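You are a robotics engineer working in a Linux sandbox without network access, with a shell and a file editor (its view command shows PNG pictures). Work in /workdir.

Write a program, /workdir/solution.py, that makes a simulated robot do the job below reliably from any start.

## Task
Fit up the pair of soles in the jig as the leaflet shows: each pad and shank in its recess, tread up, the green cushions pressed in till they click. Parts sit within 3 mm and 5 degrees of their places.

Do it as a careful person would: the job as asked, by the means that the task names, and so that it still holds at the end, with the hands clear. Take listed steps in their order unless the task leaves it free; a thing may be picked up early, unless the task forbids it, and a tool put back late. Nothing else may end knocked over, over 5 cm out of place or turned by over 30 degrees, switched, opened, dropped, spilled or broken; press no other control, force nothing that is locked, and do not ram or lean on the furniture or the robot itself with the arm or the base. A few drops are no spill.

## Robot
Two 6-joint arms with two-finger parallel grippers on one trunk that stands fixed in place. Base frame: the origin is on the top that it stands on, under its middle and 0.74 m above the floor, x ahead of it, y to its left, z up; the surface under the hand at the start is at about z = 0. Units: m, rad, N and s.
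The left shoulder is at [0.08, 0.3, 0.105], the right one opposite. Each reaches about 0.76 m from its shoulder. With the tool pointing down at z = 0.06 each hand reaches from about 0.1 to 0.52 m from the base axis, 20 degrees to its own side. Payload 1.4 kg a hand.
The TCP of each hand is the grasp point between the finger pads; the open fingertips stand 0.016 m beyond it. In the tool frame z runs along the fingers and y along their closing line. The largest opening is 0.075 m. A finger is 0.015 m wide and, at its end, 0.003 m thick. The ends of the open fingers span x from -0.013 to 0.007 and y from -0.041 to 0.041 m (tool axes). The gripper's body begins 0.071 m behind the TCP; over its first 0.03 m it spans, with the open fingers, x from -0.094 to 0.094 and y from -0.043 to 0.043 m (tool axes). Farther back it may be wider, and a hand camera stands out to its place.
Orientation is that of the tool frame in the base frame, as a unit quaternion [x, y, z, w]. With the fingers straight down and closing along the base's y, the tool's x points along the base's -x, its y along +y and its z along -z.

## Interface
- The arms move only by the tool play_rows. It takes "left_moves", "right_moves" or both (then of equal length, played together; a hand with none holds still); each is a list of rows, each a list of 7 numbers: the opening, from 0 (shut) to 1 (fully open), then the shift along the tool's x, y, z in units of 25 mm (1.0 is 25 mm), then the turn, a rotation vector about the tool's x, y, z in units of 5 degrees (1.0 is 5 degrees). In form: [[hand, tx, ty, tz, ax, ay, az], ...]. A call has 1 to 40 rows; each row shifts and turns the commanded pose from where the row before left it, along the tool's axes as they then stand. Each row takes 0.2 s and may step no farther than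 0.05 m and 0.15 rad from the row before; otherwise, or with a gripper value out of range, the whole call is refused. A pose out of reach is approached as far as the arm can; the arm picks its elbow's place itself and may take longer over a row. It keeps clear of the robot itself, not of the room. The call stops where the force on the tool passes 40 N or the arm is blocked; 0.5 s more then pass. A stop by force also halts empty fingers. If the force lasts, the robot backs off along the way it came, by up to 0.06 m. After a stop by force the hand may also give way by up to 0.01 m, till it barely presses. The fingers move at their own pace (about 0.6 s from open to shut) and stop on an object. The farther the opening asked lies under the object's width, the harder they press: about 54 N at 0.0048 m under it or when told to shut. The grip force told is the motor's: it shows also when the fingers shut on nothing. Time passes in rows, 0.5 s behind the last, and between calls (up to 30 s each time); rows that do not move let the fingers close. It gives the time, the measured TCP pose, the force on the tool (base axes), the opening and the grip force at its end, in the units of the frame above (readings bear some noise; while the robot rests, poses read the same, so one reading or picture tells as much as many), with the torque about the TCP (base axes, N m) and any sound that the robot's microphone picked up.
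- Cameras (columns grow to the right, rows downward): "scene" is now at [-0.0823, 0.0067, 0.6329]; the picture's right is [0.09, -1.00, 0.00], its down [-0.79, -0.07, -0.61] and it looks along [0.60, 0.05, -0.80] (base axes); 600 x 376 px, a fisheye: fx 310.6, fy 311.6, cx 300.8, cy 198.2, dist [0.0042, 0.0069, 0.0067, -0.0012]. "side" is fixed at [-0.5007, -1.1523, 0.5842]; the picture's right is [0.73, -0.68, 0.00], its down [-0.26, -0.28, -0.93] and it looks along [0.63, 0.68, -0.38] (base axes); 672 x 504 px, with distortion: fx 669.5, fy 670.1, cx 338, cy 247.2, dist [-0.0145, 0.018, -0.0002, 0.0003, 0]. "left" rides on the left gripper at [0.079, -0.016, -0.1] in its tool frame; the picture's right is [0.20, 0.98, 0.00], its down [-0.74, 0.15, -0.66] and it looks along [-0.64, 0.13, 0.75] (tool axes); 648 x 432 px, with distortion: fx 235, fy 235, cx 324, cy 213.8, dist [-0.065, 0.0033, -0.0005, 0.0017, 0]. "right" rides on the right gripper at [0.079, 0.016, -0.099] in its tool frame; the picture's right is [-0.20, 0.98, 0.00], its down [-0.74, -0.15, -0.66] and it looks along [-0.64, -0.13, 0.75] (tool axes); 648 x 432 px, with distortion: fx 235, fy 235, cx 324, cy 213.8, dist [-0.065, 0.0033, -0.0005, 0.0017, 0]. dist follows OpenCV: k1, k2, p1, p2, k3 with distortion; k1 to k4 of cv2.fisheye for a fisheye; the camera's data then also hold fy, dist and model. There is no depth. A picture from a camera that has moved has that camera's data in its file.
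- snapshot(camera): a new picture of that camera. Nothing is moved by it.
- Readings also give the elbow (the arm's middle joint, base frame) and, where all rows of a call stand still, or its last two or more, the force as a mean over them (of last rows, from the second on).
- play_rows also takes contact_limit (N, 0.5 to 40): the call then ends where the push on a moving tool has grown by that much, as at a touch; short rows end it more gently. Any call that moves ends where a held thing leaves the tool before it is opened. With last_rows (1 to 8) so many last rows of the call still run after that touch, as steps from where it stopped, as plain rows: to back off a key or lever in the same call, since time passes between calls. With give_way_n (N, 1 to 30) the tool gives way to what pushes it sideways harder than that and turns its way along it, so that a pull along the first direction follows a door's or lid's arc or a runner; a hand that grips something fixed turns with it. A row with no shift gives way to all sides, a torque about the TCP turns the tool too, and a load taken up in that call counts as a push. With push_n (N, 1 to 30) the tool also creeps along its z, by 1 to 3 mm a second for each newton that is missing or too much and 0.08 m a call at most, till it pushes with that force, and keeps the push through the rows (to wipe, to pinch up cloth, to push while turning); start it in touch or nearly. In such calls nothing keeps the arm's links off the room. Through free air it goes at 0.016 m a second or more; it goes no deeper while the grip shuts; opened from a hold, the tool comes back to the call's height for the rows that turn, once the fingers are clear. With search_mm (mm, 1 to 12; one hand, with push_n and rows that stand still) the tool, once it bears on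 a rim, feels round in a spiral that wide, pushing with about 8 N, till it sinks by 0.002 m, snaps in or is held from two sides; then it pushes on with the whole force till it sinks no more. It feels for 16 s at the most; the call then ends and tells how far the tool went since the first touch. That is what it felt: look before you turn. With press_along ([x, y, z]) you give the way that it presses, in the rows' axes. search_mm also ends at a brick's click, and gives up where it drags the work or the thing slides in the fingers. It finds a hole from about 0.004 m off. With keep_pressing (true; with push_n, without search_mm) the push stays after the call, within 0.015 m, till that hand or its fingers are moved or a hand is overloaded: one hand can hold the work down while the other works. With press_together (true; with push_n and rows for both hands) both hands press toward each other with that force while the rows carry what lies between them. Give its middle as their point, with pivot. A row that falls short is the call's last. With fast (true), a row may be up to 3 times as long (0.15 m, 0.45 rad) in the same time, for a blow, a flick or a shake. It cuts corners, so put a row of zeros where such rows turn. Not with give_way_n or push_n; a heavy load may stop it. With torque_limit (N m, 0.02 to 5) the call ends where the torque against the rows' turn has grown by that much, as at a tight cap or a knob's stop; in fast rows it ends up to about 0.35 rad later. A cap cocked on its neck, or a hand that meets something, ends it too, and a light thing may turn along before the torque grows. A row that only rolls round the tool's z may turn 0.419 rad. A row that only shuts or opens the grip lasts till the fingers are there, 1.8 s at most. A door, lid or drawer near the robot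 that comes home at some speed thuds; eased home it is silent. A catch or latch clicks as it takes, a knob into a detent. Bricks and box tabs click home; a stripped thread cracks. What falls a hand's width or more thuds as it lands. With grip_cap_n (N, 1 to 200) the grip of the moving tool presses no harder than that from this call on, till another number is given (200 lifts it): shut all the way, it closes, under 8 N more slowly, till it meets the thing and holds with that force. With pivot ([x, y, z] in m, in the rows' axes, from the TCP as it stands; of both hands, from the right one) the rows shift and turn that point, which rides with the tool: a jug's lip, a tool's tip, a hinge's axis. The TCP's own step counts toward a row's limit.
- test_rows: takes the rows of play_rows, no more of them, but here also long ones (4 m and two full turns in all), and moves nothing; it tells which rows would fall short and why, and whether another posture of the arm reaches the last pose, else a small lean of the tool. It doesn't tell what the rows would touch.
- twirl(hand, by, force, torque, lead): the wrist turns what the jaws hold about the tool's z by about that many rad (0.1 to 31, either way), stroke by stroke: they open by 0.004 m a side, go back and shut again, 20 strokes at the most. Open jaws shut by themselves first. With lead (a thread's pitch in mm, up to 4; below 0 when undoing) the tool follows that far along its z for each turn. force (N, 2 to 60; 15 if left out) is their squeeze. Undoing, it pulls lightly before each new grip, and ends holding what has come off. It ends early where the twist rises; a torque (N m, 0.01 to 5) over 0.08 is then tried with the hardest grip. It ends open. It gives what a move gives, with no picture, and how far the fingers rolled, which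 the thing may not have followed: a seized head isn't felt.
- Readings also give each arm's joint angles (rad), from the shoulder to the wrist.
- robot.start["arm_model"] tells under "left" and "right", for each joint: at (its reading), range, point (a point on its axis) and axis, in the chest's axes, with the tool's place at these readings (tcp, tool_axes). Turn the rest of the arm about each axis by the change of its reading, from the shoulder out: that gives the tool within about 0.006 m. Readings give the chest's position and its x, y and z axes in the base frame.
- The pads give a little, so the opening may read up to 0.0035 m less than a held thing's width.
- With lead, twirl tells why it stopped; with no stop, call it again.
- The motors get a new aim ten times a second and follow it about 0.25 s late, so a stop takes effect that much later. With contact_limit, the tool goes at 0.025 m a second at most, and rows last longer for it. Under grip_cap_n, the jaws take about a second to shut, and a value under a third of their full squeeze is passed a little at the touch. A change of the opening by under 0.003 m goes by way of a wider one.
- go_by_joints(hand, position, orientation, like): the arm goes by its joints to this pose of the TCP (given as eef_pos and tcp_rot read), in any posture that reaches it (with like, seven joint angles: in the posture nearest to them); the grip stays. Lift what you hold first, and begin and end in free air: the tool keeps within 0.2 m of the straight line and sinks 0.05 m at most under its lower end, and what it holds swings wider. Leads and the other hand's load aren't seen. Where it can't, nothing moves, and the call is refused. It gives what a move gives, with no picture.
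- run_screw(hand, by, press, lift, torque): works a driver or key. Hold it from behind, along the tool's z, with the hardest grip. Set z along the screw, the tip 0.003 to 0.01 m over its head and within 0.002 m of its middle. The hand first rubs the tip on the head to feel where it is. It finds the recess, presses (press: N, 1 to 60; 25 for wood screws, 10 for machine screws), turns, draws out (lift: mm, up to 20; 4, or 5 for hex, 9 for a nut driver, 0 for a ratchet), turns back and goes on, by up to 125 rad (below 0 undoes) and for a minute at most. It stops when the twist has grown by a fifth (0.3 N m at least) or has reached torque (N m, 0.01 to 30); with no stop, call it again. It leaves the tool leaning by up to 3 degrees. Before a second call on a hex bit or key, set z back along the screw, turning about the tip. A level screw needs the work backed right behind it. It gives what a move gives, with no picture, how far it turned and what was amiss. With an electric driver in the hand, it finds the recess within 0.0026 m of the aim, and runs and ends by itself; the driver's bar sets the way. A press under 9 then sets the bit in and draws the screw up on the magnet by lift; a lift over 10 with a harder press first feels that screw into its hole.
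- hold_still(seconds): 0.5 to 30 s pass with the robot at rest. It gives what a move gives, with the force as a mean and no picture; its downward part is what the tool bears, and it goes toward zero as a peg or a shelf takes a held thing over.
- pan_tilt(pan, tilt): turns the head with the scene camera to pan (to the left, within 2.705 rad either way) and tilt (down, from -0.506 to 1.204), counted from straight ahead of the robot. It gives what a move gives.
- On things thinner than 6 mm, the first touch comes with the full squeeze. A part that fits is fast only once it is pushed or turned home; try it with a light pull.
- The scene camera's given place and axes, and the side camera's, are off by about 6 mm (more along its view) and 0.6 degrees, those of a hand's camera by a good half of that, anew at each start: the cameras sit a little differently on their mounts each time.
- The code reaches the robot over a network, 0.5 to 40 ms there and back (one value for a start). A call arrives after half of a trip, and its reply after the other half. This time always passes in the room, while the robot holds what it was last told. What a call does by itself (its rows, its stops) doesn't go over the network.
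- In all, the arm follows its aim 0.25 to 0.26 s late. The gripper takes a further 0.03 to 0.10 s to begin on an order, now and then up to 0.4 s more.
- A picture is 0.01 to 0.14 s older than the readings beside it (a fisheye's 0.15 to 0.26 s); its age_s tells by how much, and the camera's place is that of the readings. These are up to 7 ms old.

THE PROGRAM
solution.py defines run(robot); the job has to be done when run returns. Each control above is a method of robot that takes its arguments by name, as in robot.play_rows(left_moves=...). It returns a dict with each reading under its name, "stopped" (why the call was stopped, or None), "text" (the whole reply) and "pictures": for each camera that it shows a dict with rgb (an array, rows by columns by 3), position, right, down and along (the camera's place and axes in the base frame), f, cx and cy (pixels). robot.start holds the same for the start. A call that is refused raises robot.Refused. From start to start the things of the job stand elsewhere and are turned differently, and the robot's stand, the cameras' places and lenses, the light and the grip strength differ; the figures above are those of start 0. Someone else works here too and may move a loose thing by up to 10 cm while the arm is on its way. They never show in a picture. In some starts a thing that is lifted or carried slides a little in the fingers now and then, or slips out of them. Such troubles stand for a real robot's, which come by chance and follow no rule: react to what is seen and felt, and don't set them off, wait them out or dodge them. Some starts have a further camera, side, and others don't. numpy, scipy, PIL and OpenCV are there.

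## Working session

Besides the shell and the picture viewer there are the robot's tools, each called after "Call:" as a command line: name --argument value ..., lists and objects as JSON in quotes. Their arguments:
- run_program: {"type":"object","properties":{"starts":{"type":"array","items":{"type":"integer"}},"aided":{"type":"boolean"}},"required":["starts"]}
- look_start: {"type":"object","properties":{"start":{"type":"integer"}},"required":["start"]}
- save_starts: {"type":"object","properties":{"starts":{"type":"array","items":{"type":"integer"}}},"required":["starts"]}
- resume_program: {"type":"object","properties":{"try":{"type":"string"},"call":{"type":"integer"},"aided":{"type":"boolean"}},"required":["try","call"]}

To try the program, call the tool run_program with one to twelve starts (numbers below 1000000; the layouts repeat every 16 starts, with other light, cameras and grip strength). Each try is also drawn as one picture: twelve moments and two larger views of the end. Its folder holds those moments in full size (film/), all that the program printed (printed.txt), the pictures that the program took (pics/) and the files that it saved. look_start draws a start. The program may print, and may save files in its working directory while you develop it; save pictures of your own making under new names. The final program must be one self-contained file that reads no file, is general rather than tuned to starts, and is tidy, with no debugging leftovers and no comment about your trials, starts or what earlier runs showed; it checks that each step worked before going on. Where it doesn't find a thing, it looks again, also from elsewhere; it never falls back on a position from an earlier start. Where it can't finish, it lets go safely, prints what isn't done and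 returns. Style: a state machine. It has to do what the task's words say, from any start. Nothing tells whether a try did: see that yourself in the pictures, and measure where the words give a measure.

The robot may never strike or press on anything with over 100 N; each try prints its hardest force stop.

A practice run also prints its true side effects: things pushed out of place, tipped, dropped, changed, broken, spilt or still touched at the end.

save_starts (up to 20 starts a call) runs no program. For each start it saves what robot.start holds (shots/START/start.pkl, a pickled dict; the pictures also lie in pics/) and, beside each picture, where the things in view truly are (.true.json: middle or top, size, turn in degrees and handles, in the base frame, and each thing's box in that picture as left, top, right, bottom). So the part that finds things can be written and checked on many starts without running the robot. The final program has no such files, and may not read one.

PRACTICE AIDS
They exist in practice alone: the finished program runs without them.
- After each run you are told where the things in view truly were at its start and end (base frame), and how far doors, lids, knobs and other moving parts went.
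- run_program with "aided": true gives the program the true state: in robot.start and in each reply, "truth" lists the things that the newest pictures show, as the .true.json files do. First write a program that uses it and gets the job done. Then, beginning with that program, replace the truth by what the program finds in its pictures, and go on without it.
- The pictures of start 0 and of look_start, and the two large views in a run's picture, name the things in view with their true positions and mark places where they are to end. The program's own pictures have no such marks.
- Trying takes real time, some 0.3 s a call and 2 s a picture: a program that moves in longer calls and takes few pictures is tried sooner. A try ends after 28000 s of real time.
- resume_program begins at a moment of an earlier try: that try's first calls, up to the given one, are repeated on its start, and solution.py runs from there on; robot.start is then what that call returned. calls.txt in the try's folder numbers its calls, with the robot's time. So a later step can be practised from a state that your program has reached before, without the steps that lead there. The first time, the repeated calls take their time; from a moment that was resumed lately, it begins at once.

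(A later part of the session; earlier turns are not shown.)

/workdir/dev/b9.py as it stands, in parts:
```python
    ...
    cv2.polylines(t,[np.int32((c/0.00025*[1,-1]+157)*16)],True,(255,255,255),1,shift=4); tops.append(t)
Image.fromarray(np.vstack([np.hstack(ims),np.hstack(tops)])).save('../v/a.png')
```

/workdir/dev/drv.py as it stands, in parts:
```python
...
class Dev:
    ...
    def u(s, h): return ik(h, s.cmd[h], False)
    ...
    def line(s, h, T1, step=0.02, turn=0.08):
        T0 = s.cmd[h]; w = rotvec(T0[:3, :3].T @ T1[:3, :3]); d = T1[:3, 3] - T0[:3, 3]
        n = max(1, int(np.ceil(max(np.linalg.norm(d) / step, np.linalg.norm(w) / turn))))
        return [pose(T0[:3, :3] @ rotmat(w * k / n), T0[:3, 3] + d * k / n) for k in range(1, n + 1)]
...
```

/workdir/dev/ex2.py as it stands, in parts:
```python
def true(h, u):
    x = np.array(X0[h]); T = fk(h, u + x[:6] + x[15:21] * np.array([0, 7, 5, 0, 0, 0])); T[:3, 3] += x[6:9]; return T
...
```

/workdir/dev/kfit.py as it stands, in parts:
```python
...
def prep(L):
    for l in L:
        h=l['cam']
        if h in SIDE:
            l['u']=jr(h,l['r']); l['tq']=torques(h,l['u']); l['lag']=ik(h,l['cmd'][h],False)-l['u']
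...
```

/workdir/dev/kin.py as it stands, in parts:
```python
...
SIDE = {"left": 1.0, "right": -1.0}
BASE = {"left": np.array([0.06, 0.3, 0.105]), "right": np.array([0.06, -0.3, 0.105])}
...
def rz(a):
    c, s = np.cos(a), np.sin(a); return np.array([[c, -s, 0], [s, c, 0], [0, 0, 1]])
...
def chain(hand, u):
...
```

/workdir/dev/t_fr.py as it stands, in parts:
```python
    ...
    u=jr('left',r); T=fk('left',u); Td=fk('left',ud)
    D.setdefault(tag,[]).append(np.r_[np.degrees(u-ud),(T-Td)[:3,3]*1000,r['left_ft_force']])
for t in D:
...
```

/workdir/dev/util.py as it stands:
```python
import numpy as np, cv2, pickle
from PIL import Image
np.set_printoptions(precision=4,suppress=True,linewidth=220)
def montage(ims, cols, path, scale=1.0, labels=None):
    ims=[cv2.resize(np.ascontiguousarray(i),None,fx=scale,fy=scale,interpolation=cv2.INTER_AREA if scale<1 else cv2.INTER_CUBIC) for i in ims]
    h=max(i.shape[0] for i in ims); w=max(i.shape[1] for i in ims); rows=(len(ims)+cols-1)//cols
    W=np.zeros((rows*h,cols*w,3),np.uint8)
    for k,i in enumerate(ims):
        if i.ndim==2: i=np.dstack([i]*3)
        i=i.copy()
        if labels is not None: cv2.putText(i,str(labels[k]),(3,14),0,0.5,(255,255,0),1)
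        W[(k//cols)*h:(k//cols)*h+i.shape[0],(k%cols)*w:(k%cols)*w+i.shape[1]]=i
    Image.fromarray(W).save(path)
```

View /workdir/v/a.png

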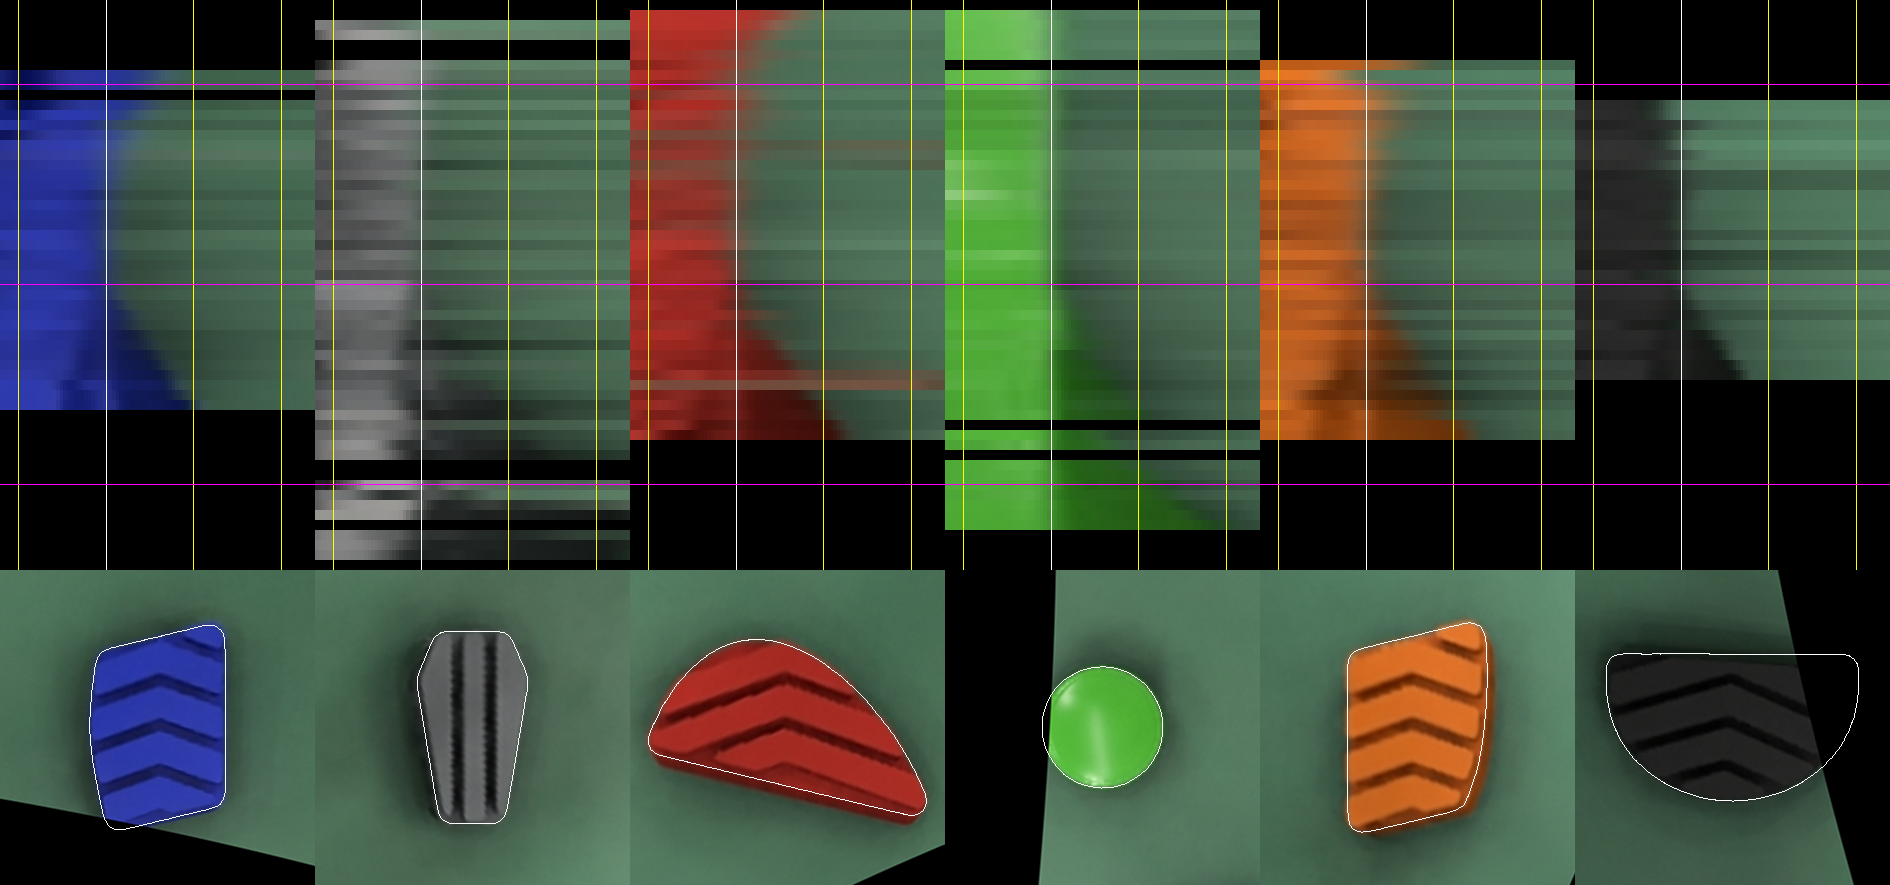

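```bash
cd /workdir/dev; cat > t_f2.py <<'EOF'
from kfit import *
def jac(h,u):
    sh,el,wr,hub,Rw,T=chain(h,u); n=rz(u[0])[:,1]
    A=np.array([[0,0,1.],n,n,n,Rw[:,0],T[:3,2]]); O=np.array([BASE[h],sh,el,wr,hub,hub])
    return np.vstack([np.cross(A,T[:3,3]-O).T,A.T])
import matplotlib; matplotlib.use('Agg'); import matplotlib.pyplot as plt
fig,ax=plt.subplots(2,6,figsize=(18,7))
for a,h in zip(ax,SIDE):
    X=[];Y=[];U=[]
    for run in ('003','004'):
        L=pickle.load(open(f'../runs/{run}_start0/log.pkl','rb')); prep(L)
        for l in L:
            if l['cam']==h:
                X.append(jac(h,l['u']).T@np.r_[l['r'][h+'_ft_force'],l['r'][h+'_torque']]); Y.append(np.degrees(l['lag'])); U.append(l['tq'])
    X=np.array(X);Y=np.array(Y);U=np.array(U)
    for k in range(6):
        A=np.c_[X[:,k],np.ones(len(X))]; c=np.linalg.lstsq(A,Y[:,k],rcond=None)[0]; print(h,k,c,(A@c-Y[:,k]).std()); a[k].scatter(X[:,k],Y[:,k],c=U[:,k],s=12); a[k].grid()
plt.tight_layout(); plt.savefig('../v/a.png')
EOF
python3 t_f2.py
```

```text
Traceback (most recent call last):
  File "/workdir/dev/t_f2.py", line 6, in <module>
    import matplotlib; matplotlib.use('Agg'); import matplotlib.pyplot as plt
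    ^^^^^^^^^^^^^^^^^
ModuleNotFoundError: No module named 'matplotlib'
```

```bash
cd /workdir/dev; cat >> util.py <<'EOF'
def scatter(x,y,size=(300,300),title='',line=False):
    im=np.full((size[1],size[0],3),255,np.uint8); x=np.asarray(x,float); y=np.asarray(y,float)
    x0,x1,y0,y1=x.min(),x.max()+1e-9,y.min(),y.max()+1e-9
    P=lambda a,b:(int(10+(a-x0)/(x1-x0)*(size[0]-20)),int(size[1]-10-(b-y0)/(y1-y0)*(size[1]-40)))
    cv2.line(im,P(x0,0),P(x1,0),(200,200,200)); cv2.line(im,P(0,y0),P(0,y1),(200,200,200))
    for a,b in zip(x,y): cv2.circle(im,P(a,b),2,(0,0,200),-1)
    cv2.putText(im,'%s x %.2f..%.2f y %.2f..%.2f'%(title,x0,x1,y0,y1),(3,14),0,0.4,(0,0,0)); return im
EOF
sed -i '/matplotlib/d; s/^fig,ax=.*/ims=[];ax=[0,0]/; s/a\[k\].scatter.*/ims.append(scatter(X[:,k],Y[:,k]))/; s/^plt.tight.*/montage(ims,6,"..\/v\/a.png")/' t_f2.py; python3 t_f2.py
```

```text
left 0 [-0.3214 -0.0077] 0.30264930795266215
left 1 [ 0.8011 -0.1517] 0.9641315809921372
left 2 [-0.4589 -0.172 ] 0.32240351861768235
left 3 [ 0.315  -0.1781] 0.7096654566672891
left 4 [-0.6208  0.054 ] 0.8634022004506213
left 5 [-1.8324 -0.0315] 0.8981640105469441
right 0 [-0.2302  0.0548] 0.35117578425725815
right 1 [ 0.9151 -0.425 ] 0.7748988317466722
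right 2 [-0.4141 -0.0411] 0.3983105362719188
right 3 [ 0.4393 -0.1571] 1.056917983681604
right 4 [-0.776  -0.1157] 0.8838552708420314
right 5 [-1.2866  0.1926] 0.9423087844078937
```

View /workdir/v/a.png

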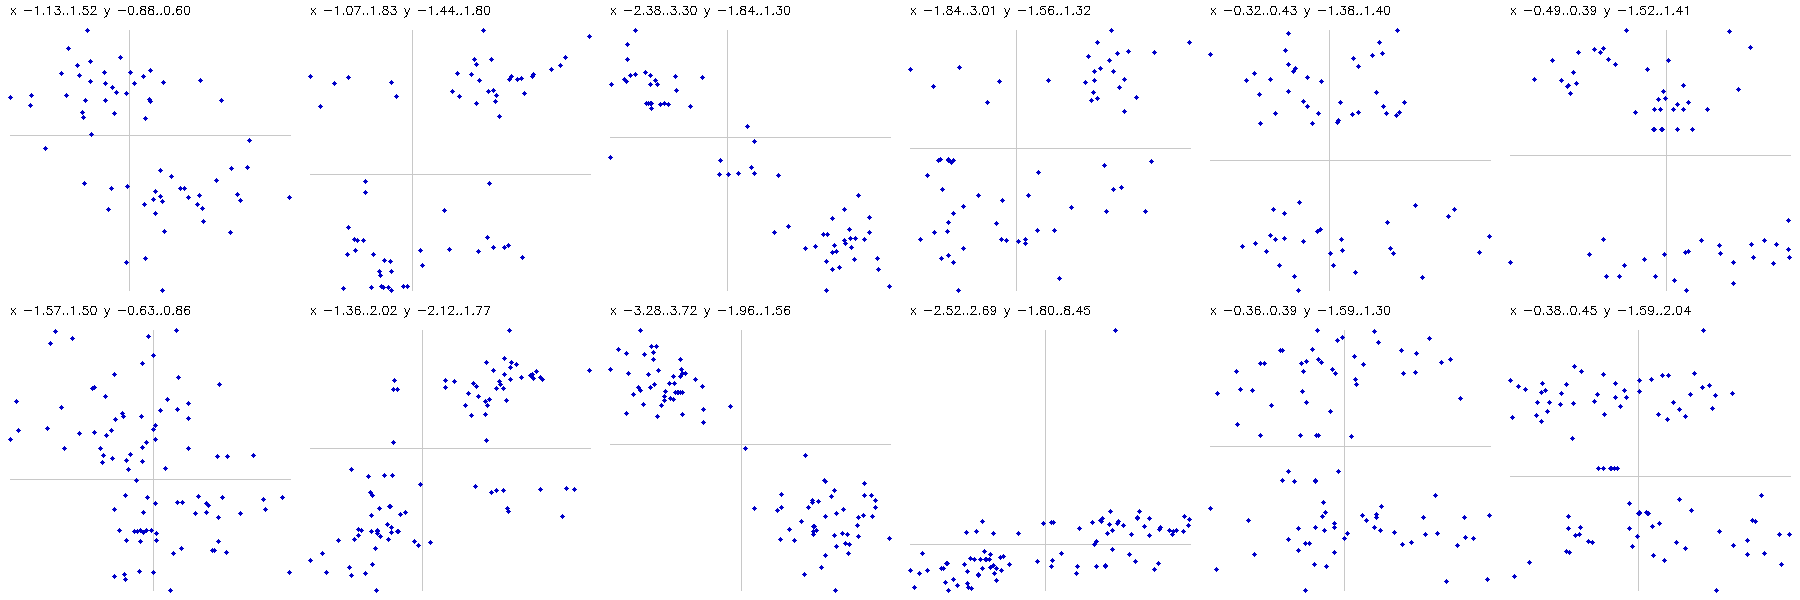

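```bash
cd /workdir/dev; cat > t_f3.py <<'EOF'
from kfit import *
def jac(h,u):
    sh,el,wr,hub,Rw,T=chain(h,u); n=rz(u[0])[:,1]
    A=np.array([[0,0,1.],n,n,n,Rw[:,0],T[:3,2]]); O=np.array([BASE[h],sh,el,wr,hub,hub])
    return np.vstack([np.cross(A,T[:3,3]-O).T,A.T])
for h in SIDE:
    J=[];W=[];Y=[]
    for run in ('003','004'):
        L=pickle.load(open(f'../runs/{run}_start0/log.pkl','rb')); prep(L)
        for i,l in enumerate(L):
            if l['cam']==h:
                if np.abs(l['lag']).max()>0.04: print(run,i,l['u'],l['lag'],l['r']['text'][-300:]); continue
                J.append(jac(h,l['u'])); W.append(np.r_[l['r'][h+'_ft_force'],l['r'][h+'_torque']]); Y.append(l['lag'])
    J=np.array(J);W=np.array(W);Y=np.array(Y)
    def res(x):
        tau=-(Y-x[8:14])*x[:6]; D=np.diag([x[6]**2]*3+[x[7]**2]*3)
        return ((np.array([np.linalg.solve(j@j.T+D,j@t) for j,t in zip(J,tau)])-W)/([.5]*3+[.03]*3)).ravel()
    s=least_squares(res,np.r_[80,80,80,10,10,10,0.03,0.03,np.zeros(6)],loss='soft_l1',x_scale='jac'); print(h,s.x,res(s.x).reshape(-1,6).std(0))
    def res(x):
        tau=-(Y-x[8:14])*x[:6]
        return ((np.array([np.r_[np.linalg.solve(j[:3]@j[:3].T+np.eye(3)*x[6]**2,j[:3]@t)] for j,t in zip(J,tau)])-W[:,:3])/.5).ravel()
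    s=least_squares(res,np.r_[80,80,80,10,10,10,0.03,0.03,np.zeros(6)],loss='soft_l1',x_scale='jac'); print(h,s.x,res(s.x).reshape(-1,3).std(0))
EOF
python3 t_f3.py
```

```text
left [ 79.661   39.8355 211.0739  -0.0226  48.895   37.5002   0.1801   3.318    0.0017   0.0076  -0.0041 -10.8395  -0.0002   0.0007] [4.0014 3.4482 2.486  1.6171 1.7277 1.2977]
left [ 40.8739  32.0192 211.2429  -7.7809 -20.5866  -2.9608   0.1563  46.0541   0.0034   0.0135  -0.0044  -0.0491  -0.0006   0.0148] [4.031  3.0391 2.3546]
004 36 [-0.7899  1.0839  0.3628  1.3177  0.3281 -0.593 ] [ 0.007   0.0309 -0.0226  0.1475 -0.0149 -0.0172] t_joint angles: [-0.791, 1.084, 0.0, 0.363, 1.318, 1.243, -0.593]
right_elbow: [0.238, -0.4797, 0.2283]
right joints allow a turn about the tool's z of: [0.0, -1.396]
chest position: [-0.0, -0.0001, 0.1051]
chest axes: [[1.0, 0.0, 0.0], [0.0, 1.0, 0.0], [0.0, 0.0, 1.0]]
head pan, tilt: [0.086, 0.92]
right [ 54.3161  39.2039 227.1123   7.3827  42.9996  37.8444   0.2065   3.1606  -0.0002   0.006   -0.0024   0.0254   0.      -0.0021] [5.0289 4.398  2.8726 1.4724 1.6332 1.4292]
right [ 63.0157  24.5335 238.1849 -69.3773   5.1004 -33.7748   0.2703   4.1706  -0.005    0.011   -0.0014  -0.006    0.1196  -0.001 ] [5.0465 3.9582 2.678 ]
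```

```bash
cd /workdir; ls; ls dev runs; cat dev/kin.py dev/drv.py dev/cam.py
```

```text
dev
pics
runs
shots
solution.py
start0
v
dev:
b1.py
b2.py
b3.py
b4.py
b5.py
b6.py
b7.py
b8.py
b9.py
cam.py
drv.py
edge.py
ex1.py
ex2.py
kfit.py
kin.py
m0.pkl
m1.pkl
m2.pkl
t_f2.py
t_f3.py
t_fr.py
t_kin.py
util.py
v0.pkl
x0.pkl
x0.py

runs:
002_start0
003_start0
004_start0
import numpy as np, cv2
from scipy.spatial.transform import Rotation
SIDE = {"left": 1.0, "right": -1.0}
BASE = {"left": np.array([0.06, 0.3, 0.105]), "right": np.array([0.06, -0.3, 0.105])}
SHOULDER_OUT, UPPER, FORE, FORE_BEND, WRIST = 0.02, 0.264, 0.25225, 0.2401, 0.074
HUB = np.array([-0.044, 0.0, -0.1663])
DOWN = np.diag([-1.0, 1.0, -1.0])
def rx(a):
    c, s = np.cos(a), np.sin(a); return np.array([[1, 0, 0], [0, c, -s], [0, s, c]])
def ry(a):
    c, s = np.cos(a), np.sin(a); return np.array([[c, 0, s], [0, 1, 0], [-s, 0, c]])
def rz(a):
    c, s = np.cos(a), np.sin(a); return np.array([[c, -s, 0], [s, c, 0], [0, 0, 1]])
def pose(R, p):
    T = np.eye(4); T[:3, :3] = R; T[:3, 3] = p; return T
def inv(T):
    return pose(T[:3, :3].T, -T[:3, :3].T @ T[:3, 3])
def rotvec(R): return Rotation.from_matrix(R).as_rotvec()
def rotmat(v): return Rotation.from_rotvec(v).as_matrix()
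def wrap(a): return (a + np.pi) % (2 * np.pi) - np.pi
def joints_from_reading(hand, q):
    s = SIDE[hand]
    return np.array([-s * q[0], q[1], q[3], q[4], s * (q[5] - np.pi / 2), -s * q[6]])
def chain(hand, u):
    Rb = rz(u[0]); out = Rb[:, 0]; up = np.array([0, 0, 1.0])
    sh = BASE[hand] + SHOULDER_OUT * out
    el = sh + UPPER * (np.sin(u[1]) * out + np.cos(u[1]) * up)
    b = u[1] + u[2] - FORE_BEND
    wr = el + FORE * (np.sin(b) * out + np.cos(b) * up)
    Rw = Rb @ ry(u[1] + u[2] + u[3] - np.pi)
    hub = wr - WRIST * Rw[:, 2]
    R = Rw @ rx(u[4]) @ DOWN @ rz(u[5])
    return sh, el, wr, hub, Rw, pose(R, hub - R @ HUB)
def fk(hand, u): return chain(hand, u)[-1]
LO = np.array([-2.5, -1.53, 0.30, -1.52, -1.5, -2.05]); HI = np.array([2.5, 2.05, 3.05, 1.52, 1.5, 2.05])
def ik(hand, T, check=True):
    R = T[:3, :3]; hub = T[:3, 3] + R @ HUB - BASE[hand]
    yaw = np.arctan2(hub[1], hub[0]); z = rz(-yaw) @ R[:, 2]
    lean = np.arcsin(np.clip(z[1], -1, 1)); pitch = np.arctan2(z[0], -z[2])
    r = np.hypot(hub[0], hub[1]) - SHOULDER_OUT - WRIST * np.sin(pitch); h = hub[2] + WRIST * np.cos(pitch)
    c = (r * r + h * h - UPPER ** 2 - FORE ** 2) / (2 * UPPER * FORE)
    if abs(c) > 1: return None
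    bend = np.arccos(c)
    a = np.arctan2(r, h) - np.arctan2(FORE * np.sin(bend), UPPER + FORE * np.cos(bend))
    e = bend + FORE_BEND
    M = (rz(yaw) @ ry(-pitch) @ rx(lean) @ DOWN).T @ R
    u = np.array([yaw, a, e, np.pi - pitch - a - e, lean, np.arctan2(M[1, 0], M[0, 0])])
    if check and (np.any(u < LO) or np.any(u > HI)): return None
    return u
def read_pose(r, hand):
    return pose(Rotation.from_quat(r[hand + "_tcp_rot"]).as_matrix(), r[hand + "_eef_pos"])
def cam_pose(p):
    R = np.column_stack([p["right"], p["down"], p["along"]]); U, _, Vt = np.linalg.svd(R)
    return pose(U @ Vt, p["position"])
def row(Ta, Tb, grip):
    D = inv(Ta) @ Tb
    return [float(grip)] + list(map(float, D[:3, 3] / 0.025)) + list(map(float, rotvec(D[:3, :3]) / np.radians(5)))
import pickle, time
class Dev:
    def __init__(s, robot):
        s.robot = robot; s.r = robot.start; s.log = []
        s.cmd = {h: read_pose(robot.start, h) for h in SIDE}; s.grip = {h: 1.0 for h in SIDE}
    def u(s, h): return ik(h, s.cmd[h], False)
    def play(s, h, Ts, **kw):
        for i in range(0, len(Ts), 40):
            rows = []
            for T in Ts[i:i + 40]:
                rows.append(row(s.cmd[h], T, s.grip[h])); s.cmd[h] = T
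            s.r = s.robot.play_rows(**{h + "_moves": rows}, **kw)
            extra = [l for l in s.r["text"].split("\n") if not l.startswith(("clock", "left_", "right_", "chest", "head")) and "joints allow" not in l]
            if s.r["stopped"] or extra: print("!!", s.r["stopped"], extra)
        return s.r
    def joint_path(s, h, u1, step=0.04, turn=0.12):
        u0 = s.u(h); n = 1
        while True:
            Ts = [fk(h, u0 + (u1 - u0) * k / n) for k in range(n + 1)]
            D = [inv(a) @ b for a, b in zip(Ts, Ts[1:])]
            f = max(max(np.linalg.norm(d[:3, 3]) / step, np.linalg.norm(rotvec(d[:3, :3])) / turn) for d in D)
            if f <= 1: return Ts[1:]
            n = max(n + 1, int(np.ceil(n * f)))
    def line(s, h, T1, step=0.02, turn=0.08):
        T0 = s.cmd[h]; w = rotvec(T0[:3, :3].T @ T1[:3, :3]); d = T1[:3, 3] - T0[:3, 3]
        n = max(1, int(np.ceil(max(np.linalg.norm(d) / step, np.linalg.norm(w) / turn))))
        return [pose(T0[:3, :3] @ rotmat(w * k / n), T0[:3, 3] + d * k / n) for k in range(1, n + 1)]
    def go(s, h, u1):
        Ts = s.joint_path(h, u1); return s.play(h, Ts + [Ts[-1]])
    def snap(s, cam, tag=""):
        p = s.robot.snapshot(camera=cam)
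        s.log.append(dict(tag=tag, cam=cam, pic=p["pictures"][cam], r={k: v for k, v in s.r.items() if k != "pictures"}, cmd=dict(s.cmd), truth=p.get("truth")))
        return p["pictures"][cam]
    def save(s): pickle.dump(s.log, open("log.pkl", "wb"))
HANDPTS = np.array([[0, .04, .016], [0, -.04, .016], [.079, 0, -.09], [-.094, .05, -.071], [-.094, -.05, -.071], [0, .06, -.06], [0, -.06, -.06], [-.12, 0, -.17]])
def handpts(T): return HANDPTS @ T[:3, :3].T + T[:3, 3]
from kin import *
def proj_cam(p, X):
    z = np.maximum(X[..., 2], 1e-4); x = X[..., 0] / z; y = X[..., 1] / z; k = p["dist"]; r2 = x * x + y * y
    if p["model"] == "fisheye":
        r = np.sqrt(r2) + 1e-12; t = np.arctan(r); t2 = t * t
        s = t * (1 + t2 * (k[0] + t2 * (k[1] + t2 * (k[2] + t2 * k[3])))) / r; xd, yd = x * s, y * s
    else:
        r2 = np.minimum(r2, 6.0)
        s = 1 + r2 * (k[0] + r2 * (k[1] + r2 * k[4]))
        xd = x * s + 2 * k[2] * x * y + k[3] * (r2 + 2 * x * x); yd = y * s + k[2] * (r2 + 2 * y * y) + 2 * k[3] * x * y
    return np.stack([p["f"] * xd + p["cx"], p["fy"] * yd + p["cy"]], -1)
def tf(T, X): return X @ T[:3, :3].T + T[:3, 3]
def proj(p, C, X): return proj_cam(p, tf(inv(C), X))
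def rays(p, uv):
    K = np.array([[p["f"], 0, p["cx"]], [0, p["fy"], p["cy"]], [0, 0, 1.0]]); uv = np.asarray(uv, float).reshape(-1, 1, 2)
    if p["model"] == "fisheye": n = cv2.fisheye.undistortPoints(uv, K, np.array(p["dist"], float))
    else: n = cv2.undistortPointsIter(uv, K, np.array(p["dist"], float), None, None, (3, 30, 1e-7))
    n = n.reshape(-1, 2); return np.column_stack([n, np.ones(len(n))])
def to_plane(p, C, uv, z):
    d = rays(p, uv) @ C[:3, :3].T; return C[:3, 3] + d * ((z - C[2, 3]) / d[:, 2])[:, None]
def rectify(p, C, T, w, h, res, img=None):
    xs = np.arange(-w / 2, w / 2, res) + res / 2; ys = -(np.arange(-h / 2, h / 2, res) + res / 2)
    X = np.stack(list(np.meshgrid(xs, ys)) + [np.zeros((len(ys), len(xs)))], -1)
    uv = proj(p, C, tf(T, X)).astype(np.float32)
    return cv2.remap(p["rgb"] if img is None else img, uv[..., 0], uv[..., 1], cv2.INTER_CUBIC)
```

```bash
cd /workdir; cat dev/edge.py dev/kfit.py dev/util.py; cat dev/b9.py
```

```text
from cam import *
from scipy.ndimage import gaussian_filter1d, map_coordinates
def resample(P, step=None, n=None):
    Q = np.vstack([P, P[:1]]); s = np.r_[0, np.cumsum(np.linalg.norm(np.diff(Q, axis=0), axis=1))]
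    n = n or int(round(s[-1] / step)); t = np.arange(n) * s[-1] / n
    return np.column_stack([np.interp(t, s, Q[:, k]) for k in range(P.shape[1])])
def ccw(P):
    a = np.sum(P[:, 0] * np.roll(P[:, 1], -1) - P[:, 1] * np.roll(P[:, 0], -1)); return P if a > 0 else P[::-1]
def normals(P):
    t = np.roll(P, -1, 0) - np.roll(P, 1, 0); t /= np.linalg.norm(t, axis=1)[:, None]; return np.column_stack([t[:, 1], -t[:, 0]])
def z3(P, z): return np.column_stack([P, np.full(len(P), z)])
def measure(p, img, M, X, N, reach, mask=None):
    """M: object->camera. Looks for the strongest fall of img along N."""
    Xc = tf(M, X); uv = proj_cam(p, Xc); Tn = np.cross([0, 0, 1.0], N)
    t = proj_cam(p, tf(M, X + 1e-4 * Tn)) - uv; t /= np.linalg.norm(t, axis=1)[:, None] + 1e-12
    n = np.column_stack([t[:, 1], -t[:, 0]]); o = proj_cam(p, tf(M, X + 1e-4 * N)) - uv
    sg = np.sum(n * o, 1); n *= np.sign(sg)[:, None]; ppm = np.abs(sg) / 0.1
    s = np.arange(-reach - 1, reach + 1.01, 0.5); S = uv[:, None] + s[None, :, None] * n[:, None]
    v = map_coordinates(img, [S[..., 1], S[..., 0]], order=1, mode="nearest")
    g = v[:, :-2] - v[:, 2:]; k = np.argmax(g[:, 1:-1], 1) + 1; i = np.arange(len(k))
    a, b, c = g[i, k - 1], g[i, k], g[i, k + 1]; d = s[k + 1] + 0.25 * (a - c) / np.minimum(a - 2 * b + c, -1e-6)
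    H, W = img.shape; ok = (Xc[:, 2] > 0.03) & (uv[:, 0] > 3) & (uv[:, 0] < W - 4) & (uv[:, 1] > 3) & (uv[:, 1] < H - 4) & (b >= a) & (b >= c)
    if mask is not None: ok &= ~mask[np.clip(uv[:, 1].astype(int), 0, H - 1), np.clip(uv[:, 0].astype(int), 0, W - 1)]
    return uv + d[:, None] * n, n, np.where(ok, b, 0), d, ppm
def delta(v): return pose(rotmat(v[3:]), v[:3])
def fit6(p, img, M, X, N, reaches, mask, thr=8, prior=1e-3):
    for reach in reaches:
        q, n, b, d, _ = measure(p, img, M, X, N, reach, mask); ok = b > thr
        if ok.sum() < 20: return M, 0, 9
        for it in range(3):
            f = lambda v: np.sum((proj_cam(p, tf(M @ delta(v), X[ok])) - q[ok]) * n[ok], 1)
            r = f(np.zeros(6)); J = np.column_stack([(f(np.eye(6)[k] * 1e-5) - r) / 1e-5 for k in range(6)])
            w = 1 / (1 + (r / max(0.4, reach / 4)) ** 2)
            M = M @ delta(-np.linalg.solve(J.T @ (J * w[:, None]) + np.diag([1, 1, 1, 30, 30, 30]) * 1e3 * reach, J.T @ (w * r)))
    return M, int(np.sum(np.abs(r) < 0.7)), float(np.median(np.abs(r)))
from util import *; from edge import *
from scipy.optimize import least_squares
def jr(h,r):
    u0=joints_from_reading(h,r[h+'_joint angles']); T=read_pose(r,h)
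    return least_squares(lambda u: np.r_[(u-u0)/0.0006,(fk(h,u)[:3,3]-T[:3,3])/0.0001],u0).x
def torques(h,u):
    sh,el,wr,hub,Rw,T=chain(h,u); n=rz(u[0])[:,1]; 
    g=hub+T[:3,:3]@[0.005,0,0.06]
    ms=[((sh+el)/2,1.4),((el+wr)/2,1.0),(wr,0.4),(hub,0.4),(g,0.7)]
    tq=lambda o,a,k: sum(np.cross(p-o,[0,0,-9.8*m])@a for p,m in ms[k:])
    return np.array([0,tq(sh,n,0),tq(el,n,1),tq(wr,n,3),tq(hub,Rw[:,0],4),0])
def lens(p,k):
    q=dict(p); q['f']=p['f']+k[0]; q['fy']=p['fy']+k[0]+k[1]; q['cx']=p['cx']+k[2]; q['cy']=p['cy']+k[3]; return q
def prep(L):
    for l in L:
        h=l['cam']
        if h in SIDE:
            l['u']=jr(h,l['r']); l['tq']=torques(h,l['u']); l['lag']=ik(h,l['cmd'][h],False)-l['u']
MOUNT={h:pose(Rotation.from_matrix(np.array([[0.2026*s,-0.7388,-0.6428],[0.9793,0.1529*s,0.133*s],[0,-0.6565,0.7544]])).as_matrix(),[0.0793,-0.0163*s,-0.1001]) for h,s in SIDE.items()}
SIG=np.r_[[0.08]*6,[0.03]*3,[0.004]*3,[0.01]*3,[0.01]*6,[0.01]*6]
def tool(x,l):
    T=fk(l['cam'],l['u']+x[:6]+x[15:21]*l['tq']-x[21:27]*np.tanh(l['lag']/0.005)); T[:3,3]+=x[6:9]; return T
def camera(x,l): return tool(x,l)@MOUNT[l['cam']]@delta(x[9:15])
import numpy as np, cv2, pickle
from PIL import Image
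np.set_printoptions(precision=4,suppress=True,linewidth=220)
def montage(ims, cols, path, scale=1.0, labels=None):
    ims=[cv2.resize(np.ascontiguousarray(i),None,fx=scale,fy=scale,interpolation=cv2.INTER_AREA if scale<1 else cv2.INTER_CUBIC) for i in ims]
    h=max(i.shape[0] for i in ims); w=max(i.shape[1] for i in ims); rows=(len(ims)+cols-1)//cols
    W=np.zeros((rows*h,cols*w,3),np.uint8)
    for k,i in enumerate(ims):
        if i.ndim==2: i=np.dstack([i]*3)
        i=i.copy()
        if labels is not None: cv2.putText(i,str(labels[k]),(3,14),0,0.5,(255,255,0),1)
        W[(k//cols)*h:(k//cols)*h+i.shape[0],(k%cols)*w:(k%cols)*w+i.shape[1]]=i
    Image.fromarray(W).save(path)
def scatter(x,y,size=(300,300),title='',line=False):
    im=np.full((size[1],size[0],3),255,np.uint8); x=np.asarray(x,float); y=np.asarray(y,float)
    x0,x1,y0,y1=x.min(),x.max()+1e-9,y.min(),y.max()+1e-9
    P=lambda a,b:(int(10+(a-x0)/(x1-x0)*(size[0]-20)),int(size[1]-10-(b-y0)/(y1-y0)*(size[1]-40)))
    cv2.line(im,P(x0,0),P(x1,0),(200,200,200)); cv2.line(im,P(0,y0),P(0,y1),(200,200,200))
    for a,b in zip(x,y): cv2.circle(im,P(a,b),2,(0,0,200),-1)
    cv2.putText(im,'%s x %.2f..%.2f y %.2f..%.2f'%(title,x0,x1,y0,y1),(3,14),0,0.4,(0,0,0)); return im
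from kfit import *
L=pickle.load(open('../runs/004_start0/log.pkl','rb')); prep(L); g,eta,pocket,C=pickle.load(open('m2.pkl','rb')); _,masks=pickle.load(open('m0.pkl','rb'))
C=[c*g[75] for c in C]
def view(i):
    l=L[i]; b=0 if l['cam']=='left' else 31; x=g[b:b+27].copy(); return lens(l['pic'],g[b+27:b+31]),camera(x,l),masks[l['cam']]
P=dict(outer=(3,-1,0.334,-0.609,-73,range(12,21)),shank=(4,1,0.274,-0.677,-118,range(21,30)),toe=(1,1,0.43,-0.593,-52,range(30,39)),cushion=(5,1,0.315,-0.535,5,range(39,48)),inner=(2,-1,0.228,0.125,170,range(60,69)),heel=(6,1,0.41,0.355,-52,range(69,78)))
def feat(rgb,kind):
    f=cv2.GaussianBlur(rgb.astype(np.float32),(0,0),0.6); R,G,B=f[...,0],f[...,1],f[...,2]
    return dict(outer=B-G,toe=R-G,inner=R-G,cushion=G-B,shank=(R+B)/2-G,heel=-G)[kind]
ims=[];tops=[]
for kind,(k,m,x,y,yaw,idx) in P.items():
    c=ccw(C[k]*[m,1]); c=c-(c.min(0)+c.max(0))/2; c=c-normals(c)*0.0005; N=normals(c)
    lo,hi=-0.014,0.012; offs=np.arange(lo,hi,0.0002); acc=np.zeros((57,len(offs),3)); cnt=np.zeros((57,len(offs)))
    best=None
    for i in idx:
        p,Cc,mask=view(i); img=feat(p['rgb'],kind); s=np.array([x,y,np.radians(yaw),0])
        def mk(s): return inv(Cc)@pose(rz(s[2]),[s[0],s[1],s[3]])
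        for reach in (7,5,3,2,2):
            M=mk(s); cc=inv(M)[:3,3]; X=np.c_[c,np.where(np.sum((cc[:2]-c)*N,1)>0,0.001,0.009)]
            q,n,b,d,ppm=measure(p,img,M,X,z3(N,0),reach,mask); ok=b>3
            s=least_squares(lambda s: np.sum((proj_cam(p,tf(mk(s),X[ok]))-q[ok])*n[ok],1),s,loss='cauchy',f_scale=reach/4,x_scale=[1e-3,1e-3,0.03,1e-3]).x if kind!='x' else s
        print(kind,i,((s-[x,y,np.radians(yaw),0])*[1000,1000,57.3,1000]).round(1),end=';')
        M=mk(s); cc=inv(M)[:3,3]; slope=np.sum((cc[:2]-c)*N,1)/cc[2]
        if ok.mean()>0.6 and (best is None or np.linalg.norm(cc[:2])/cc[2]<best[0]): best=(np.linalg.norm(cc[:2])/cc[2],p,Cc,s)
        S=c[:,None]+offs[None,:,None]*N[:,None]; uv=proj_cam(p,tf(M,np.concatenate([S,np.zeros(S.shape[:2]+(1,))],-1)))
        S=c[:,None]+offs[None,:,None]*N[:,None]; uv=proj_cam(p,tf(M,np.concatenate([S,np.full(S.shape[:2]+(1,),0.009)],-1)))
        for j in range(len(c)):
            if abs(slope[j])>1.4 or uv[j].min()<2 or uv[j,:,0].max()>645: continue
            b=int(round((slope[j]+1.4)/0.05)); acc[b]+=cv2.remap(p['rgb'],uv[j,:,0][None].astype(np.float32),uv[j,:,1][None].astype(np.float32),1)[0]; cnt[b]+=1
    print()
    im=(acc/np.maximum(cnt,1)[...,None]).astype(np.uint8); im=cv2.resize(im[:,40:],None,fx=3.5,fy=10,interpolation=0)
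    for o in np.arange(-0.005,hi,0.005): im[:,int((o+0.006)/0.0002*3.5)+1]=(255,255,255) if abs(o)<1e-6 else (255,255,0)
    for s in (-1,0,1): im[int((s+1.4)/0.05*10+5)]=(255,0,255)
    ims.append(im)
    _,p,Cc,s=best; t=rectify(p,Cc,pose(rz(s[2]),[s[0],s[1],0.009+s[3]]),0.07875,0.07875,0.00025)[:315,:315].copy()
    cv2.polylines(t,[np.int32((c/0.00025*[1,-1]+157)*16)],True,(255,255,255),1,shift=4); tops.append(t)
Image.fromarray(np.vstack([np.hstack(ims),np.hstack(tops)])).save('../v/a.png')
```

View /workdir/start0/pics/000_scene.png

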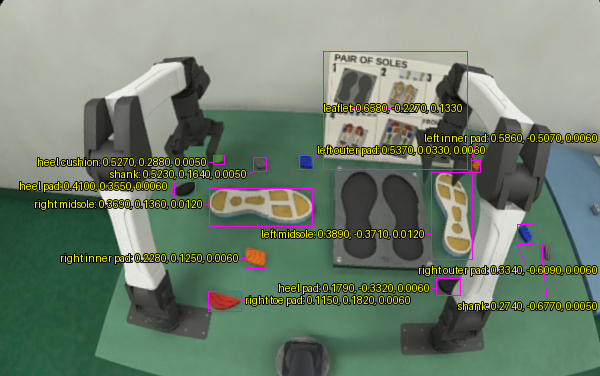

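```bash
cd /workdir; cat shots/0/pics/*scene.true.json | head -c 1500; echo; ls shots/0/pics; cat > dev/lay.py <<'E'
import json,glob,numpy as np
def truth(s):
    d={}
    for f in glob.glob(f'/workdir/shots/{s}/pics/*.true.json'):
        j=json.load(open(f))
        for t in (j if isinstance(j,list) else j['things']):
            d[json.dumps([t.get('name'),t.get('middle',t.get('top'))])]=t
    return list(d.values())
E

```

```text
{"time_s": 0.0, "things": [{"name": "right midsole", "centre": [0.369, 0.136, 0.012], "size": [0.096, 0.262, 0.024], "yaw": -177.0, "tilt": 0, "foot_top_z": [0.0, 0.024], "box": [209, 188, 312, 226]}, {"name": "heel pad", "centre": [0.179, -0.332, 0.006], "size": [0.063, 0.036, 0.011], "yaw": -90.0, "tilt": 0, "foot_top_z": [0.0, 0.011], "box": [436, 278, 460, 295]}, {"name": "shank", "centre": [0.523, 0.164, 0.005], "size": [0.028, 0.048, 0.01], "yaw": 130.0, "tilt": 0, "foot_top_z": [0.0, 0.01], "box": [253, 157, 266, 171]}, {"name": "right outer pad", "centre": [0.334, -0.609, 0.006], "size": [0.034, 0.051, 0.011], "yaw": -73.0, "tilt": 0, "foot_top_z": [0.0, 0.011], "box": [517, 224, 533, 244]}, {"name": "right inner pad", "centre": [0.228, 0.125, 0.006], "size": [0.035, 0.052, 0.011], "yaw": 170.0, "tilt": 0, "foot_top_z": [0.0, 0.011], "box": [245, 249, 265, 268]}, {"name": "right toe pad", "centre": [0.115, 0.182, 0.006], "size": [0.07, 0.044, 0.011], "yaw": 68.0, "tilt": 0, "foot_top_z": [0.0, 0.011], "box": [208, 291, 241, 311]}, {"name": "left midsole", "centre": [0.389, -0.371, 0.012], "size": [0.096, 0.262, 0.024], "yaw": -97.0, "tilt": 0, "foot_top_z": [0.0, 0.024], "box": [431, 172, 472, 259]}, {"name": "heel pad", "centre": [0.41, 0.355, 0.006], "size": [0.063, 0.036, 0.011], "yaw": -52.0, "tilt": 0, "foot_top_z": [0.0, 0.011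], "box": [174, 181, 195, 197]}, {"name": "shank", "centre": [0.274, -0.677, 0.005], "size": [0.028, 0.048, 0.01], "yaw": -118.0, "tilt": 
000_left.json
000_left.png
000_left.true.json
000_right.json
000_right.png
000_right.true.json
000_scene.json
000_scene.png
000_scene.true.json
000_side.json
000_side.png
000_side.true.json
```

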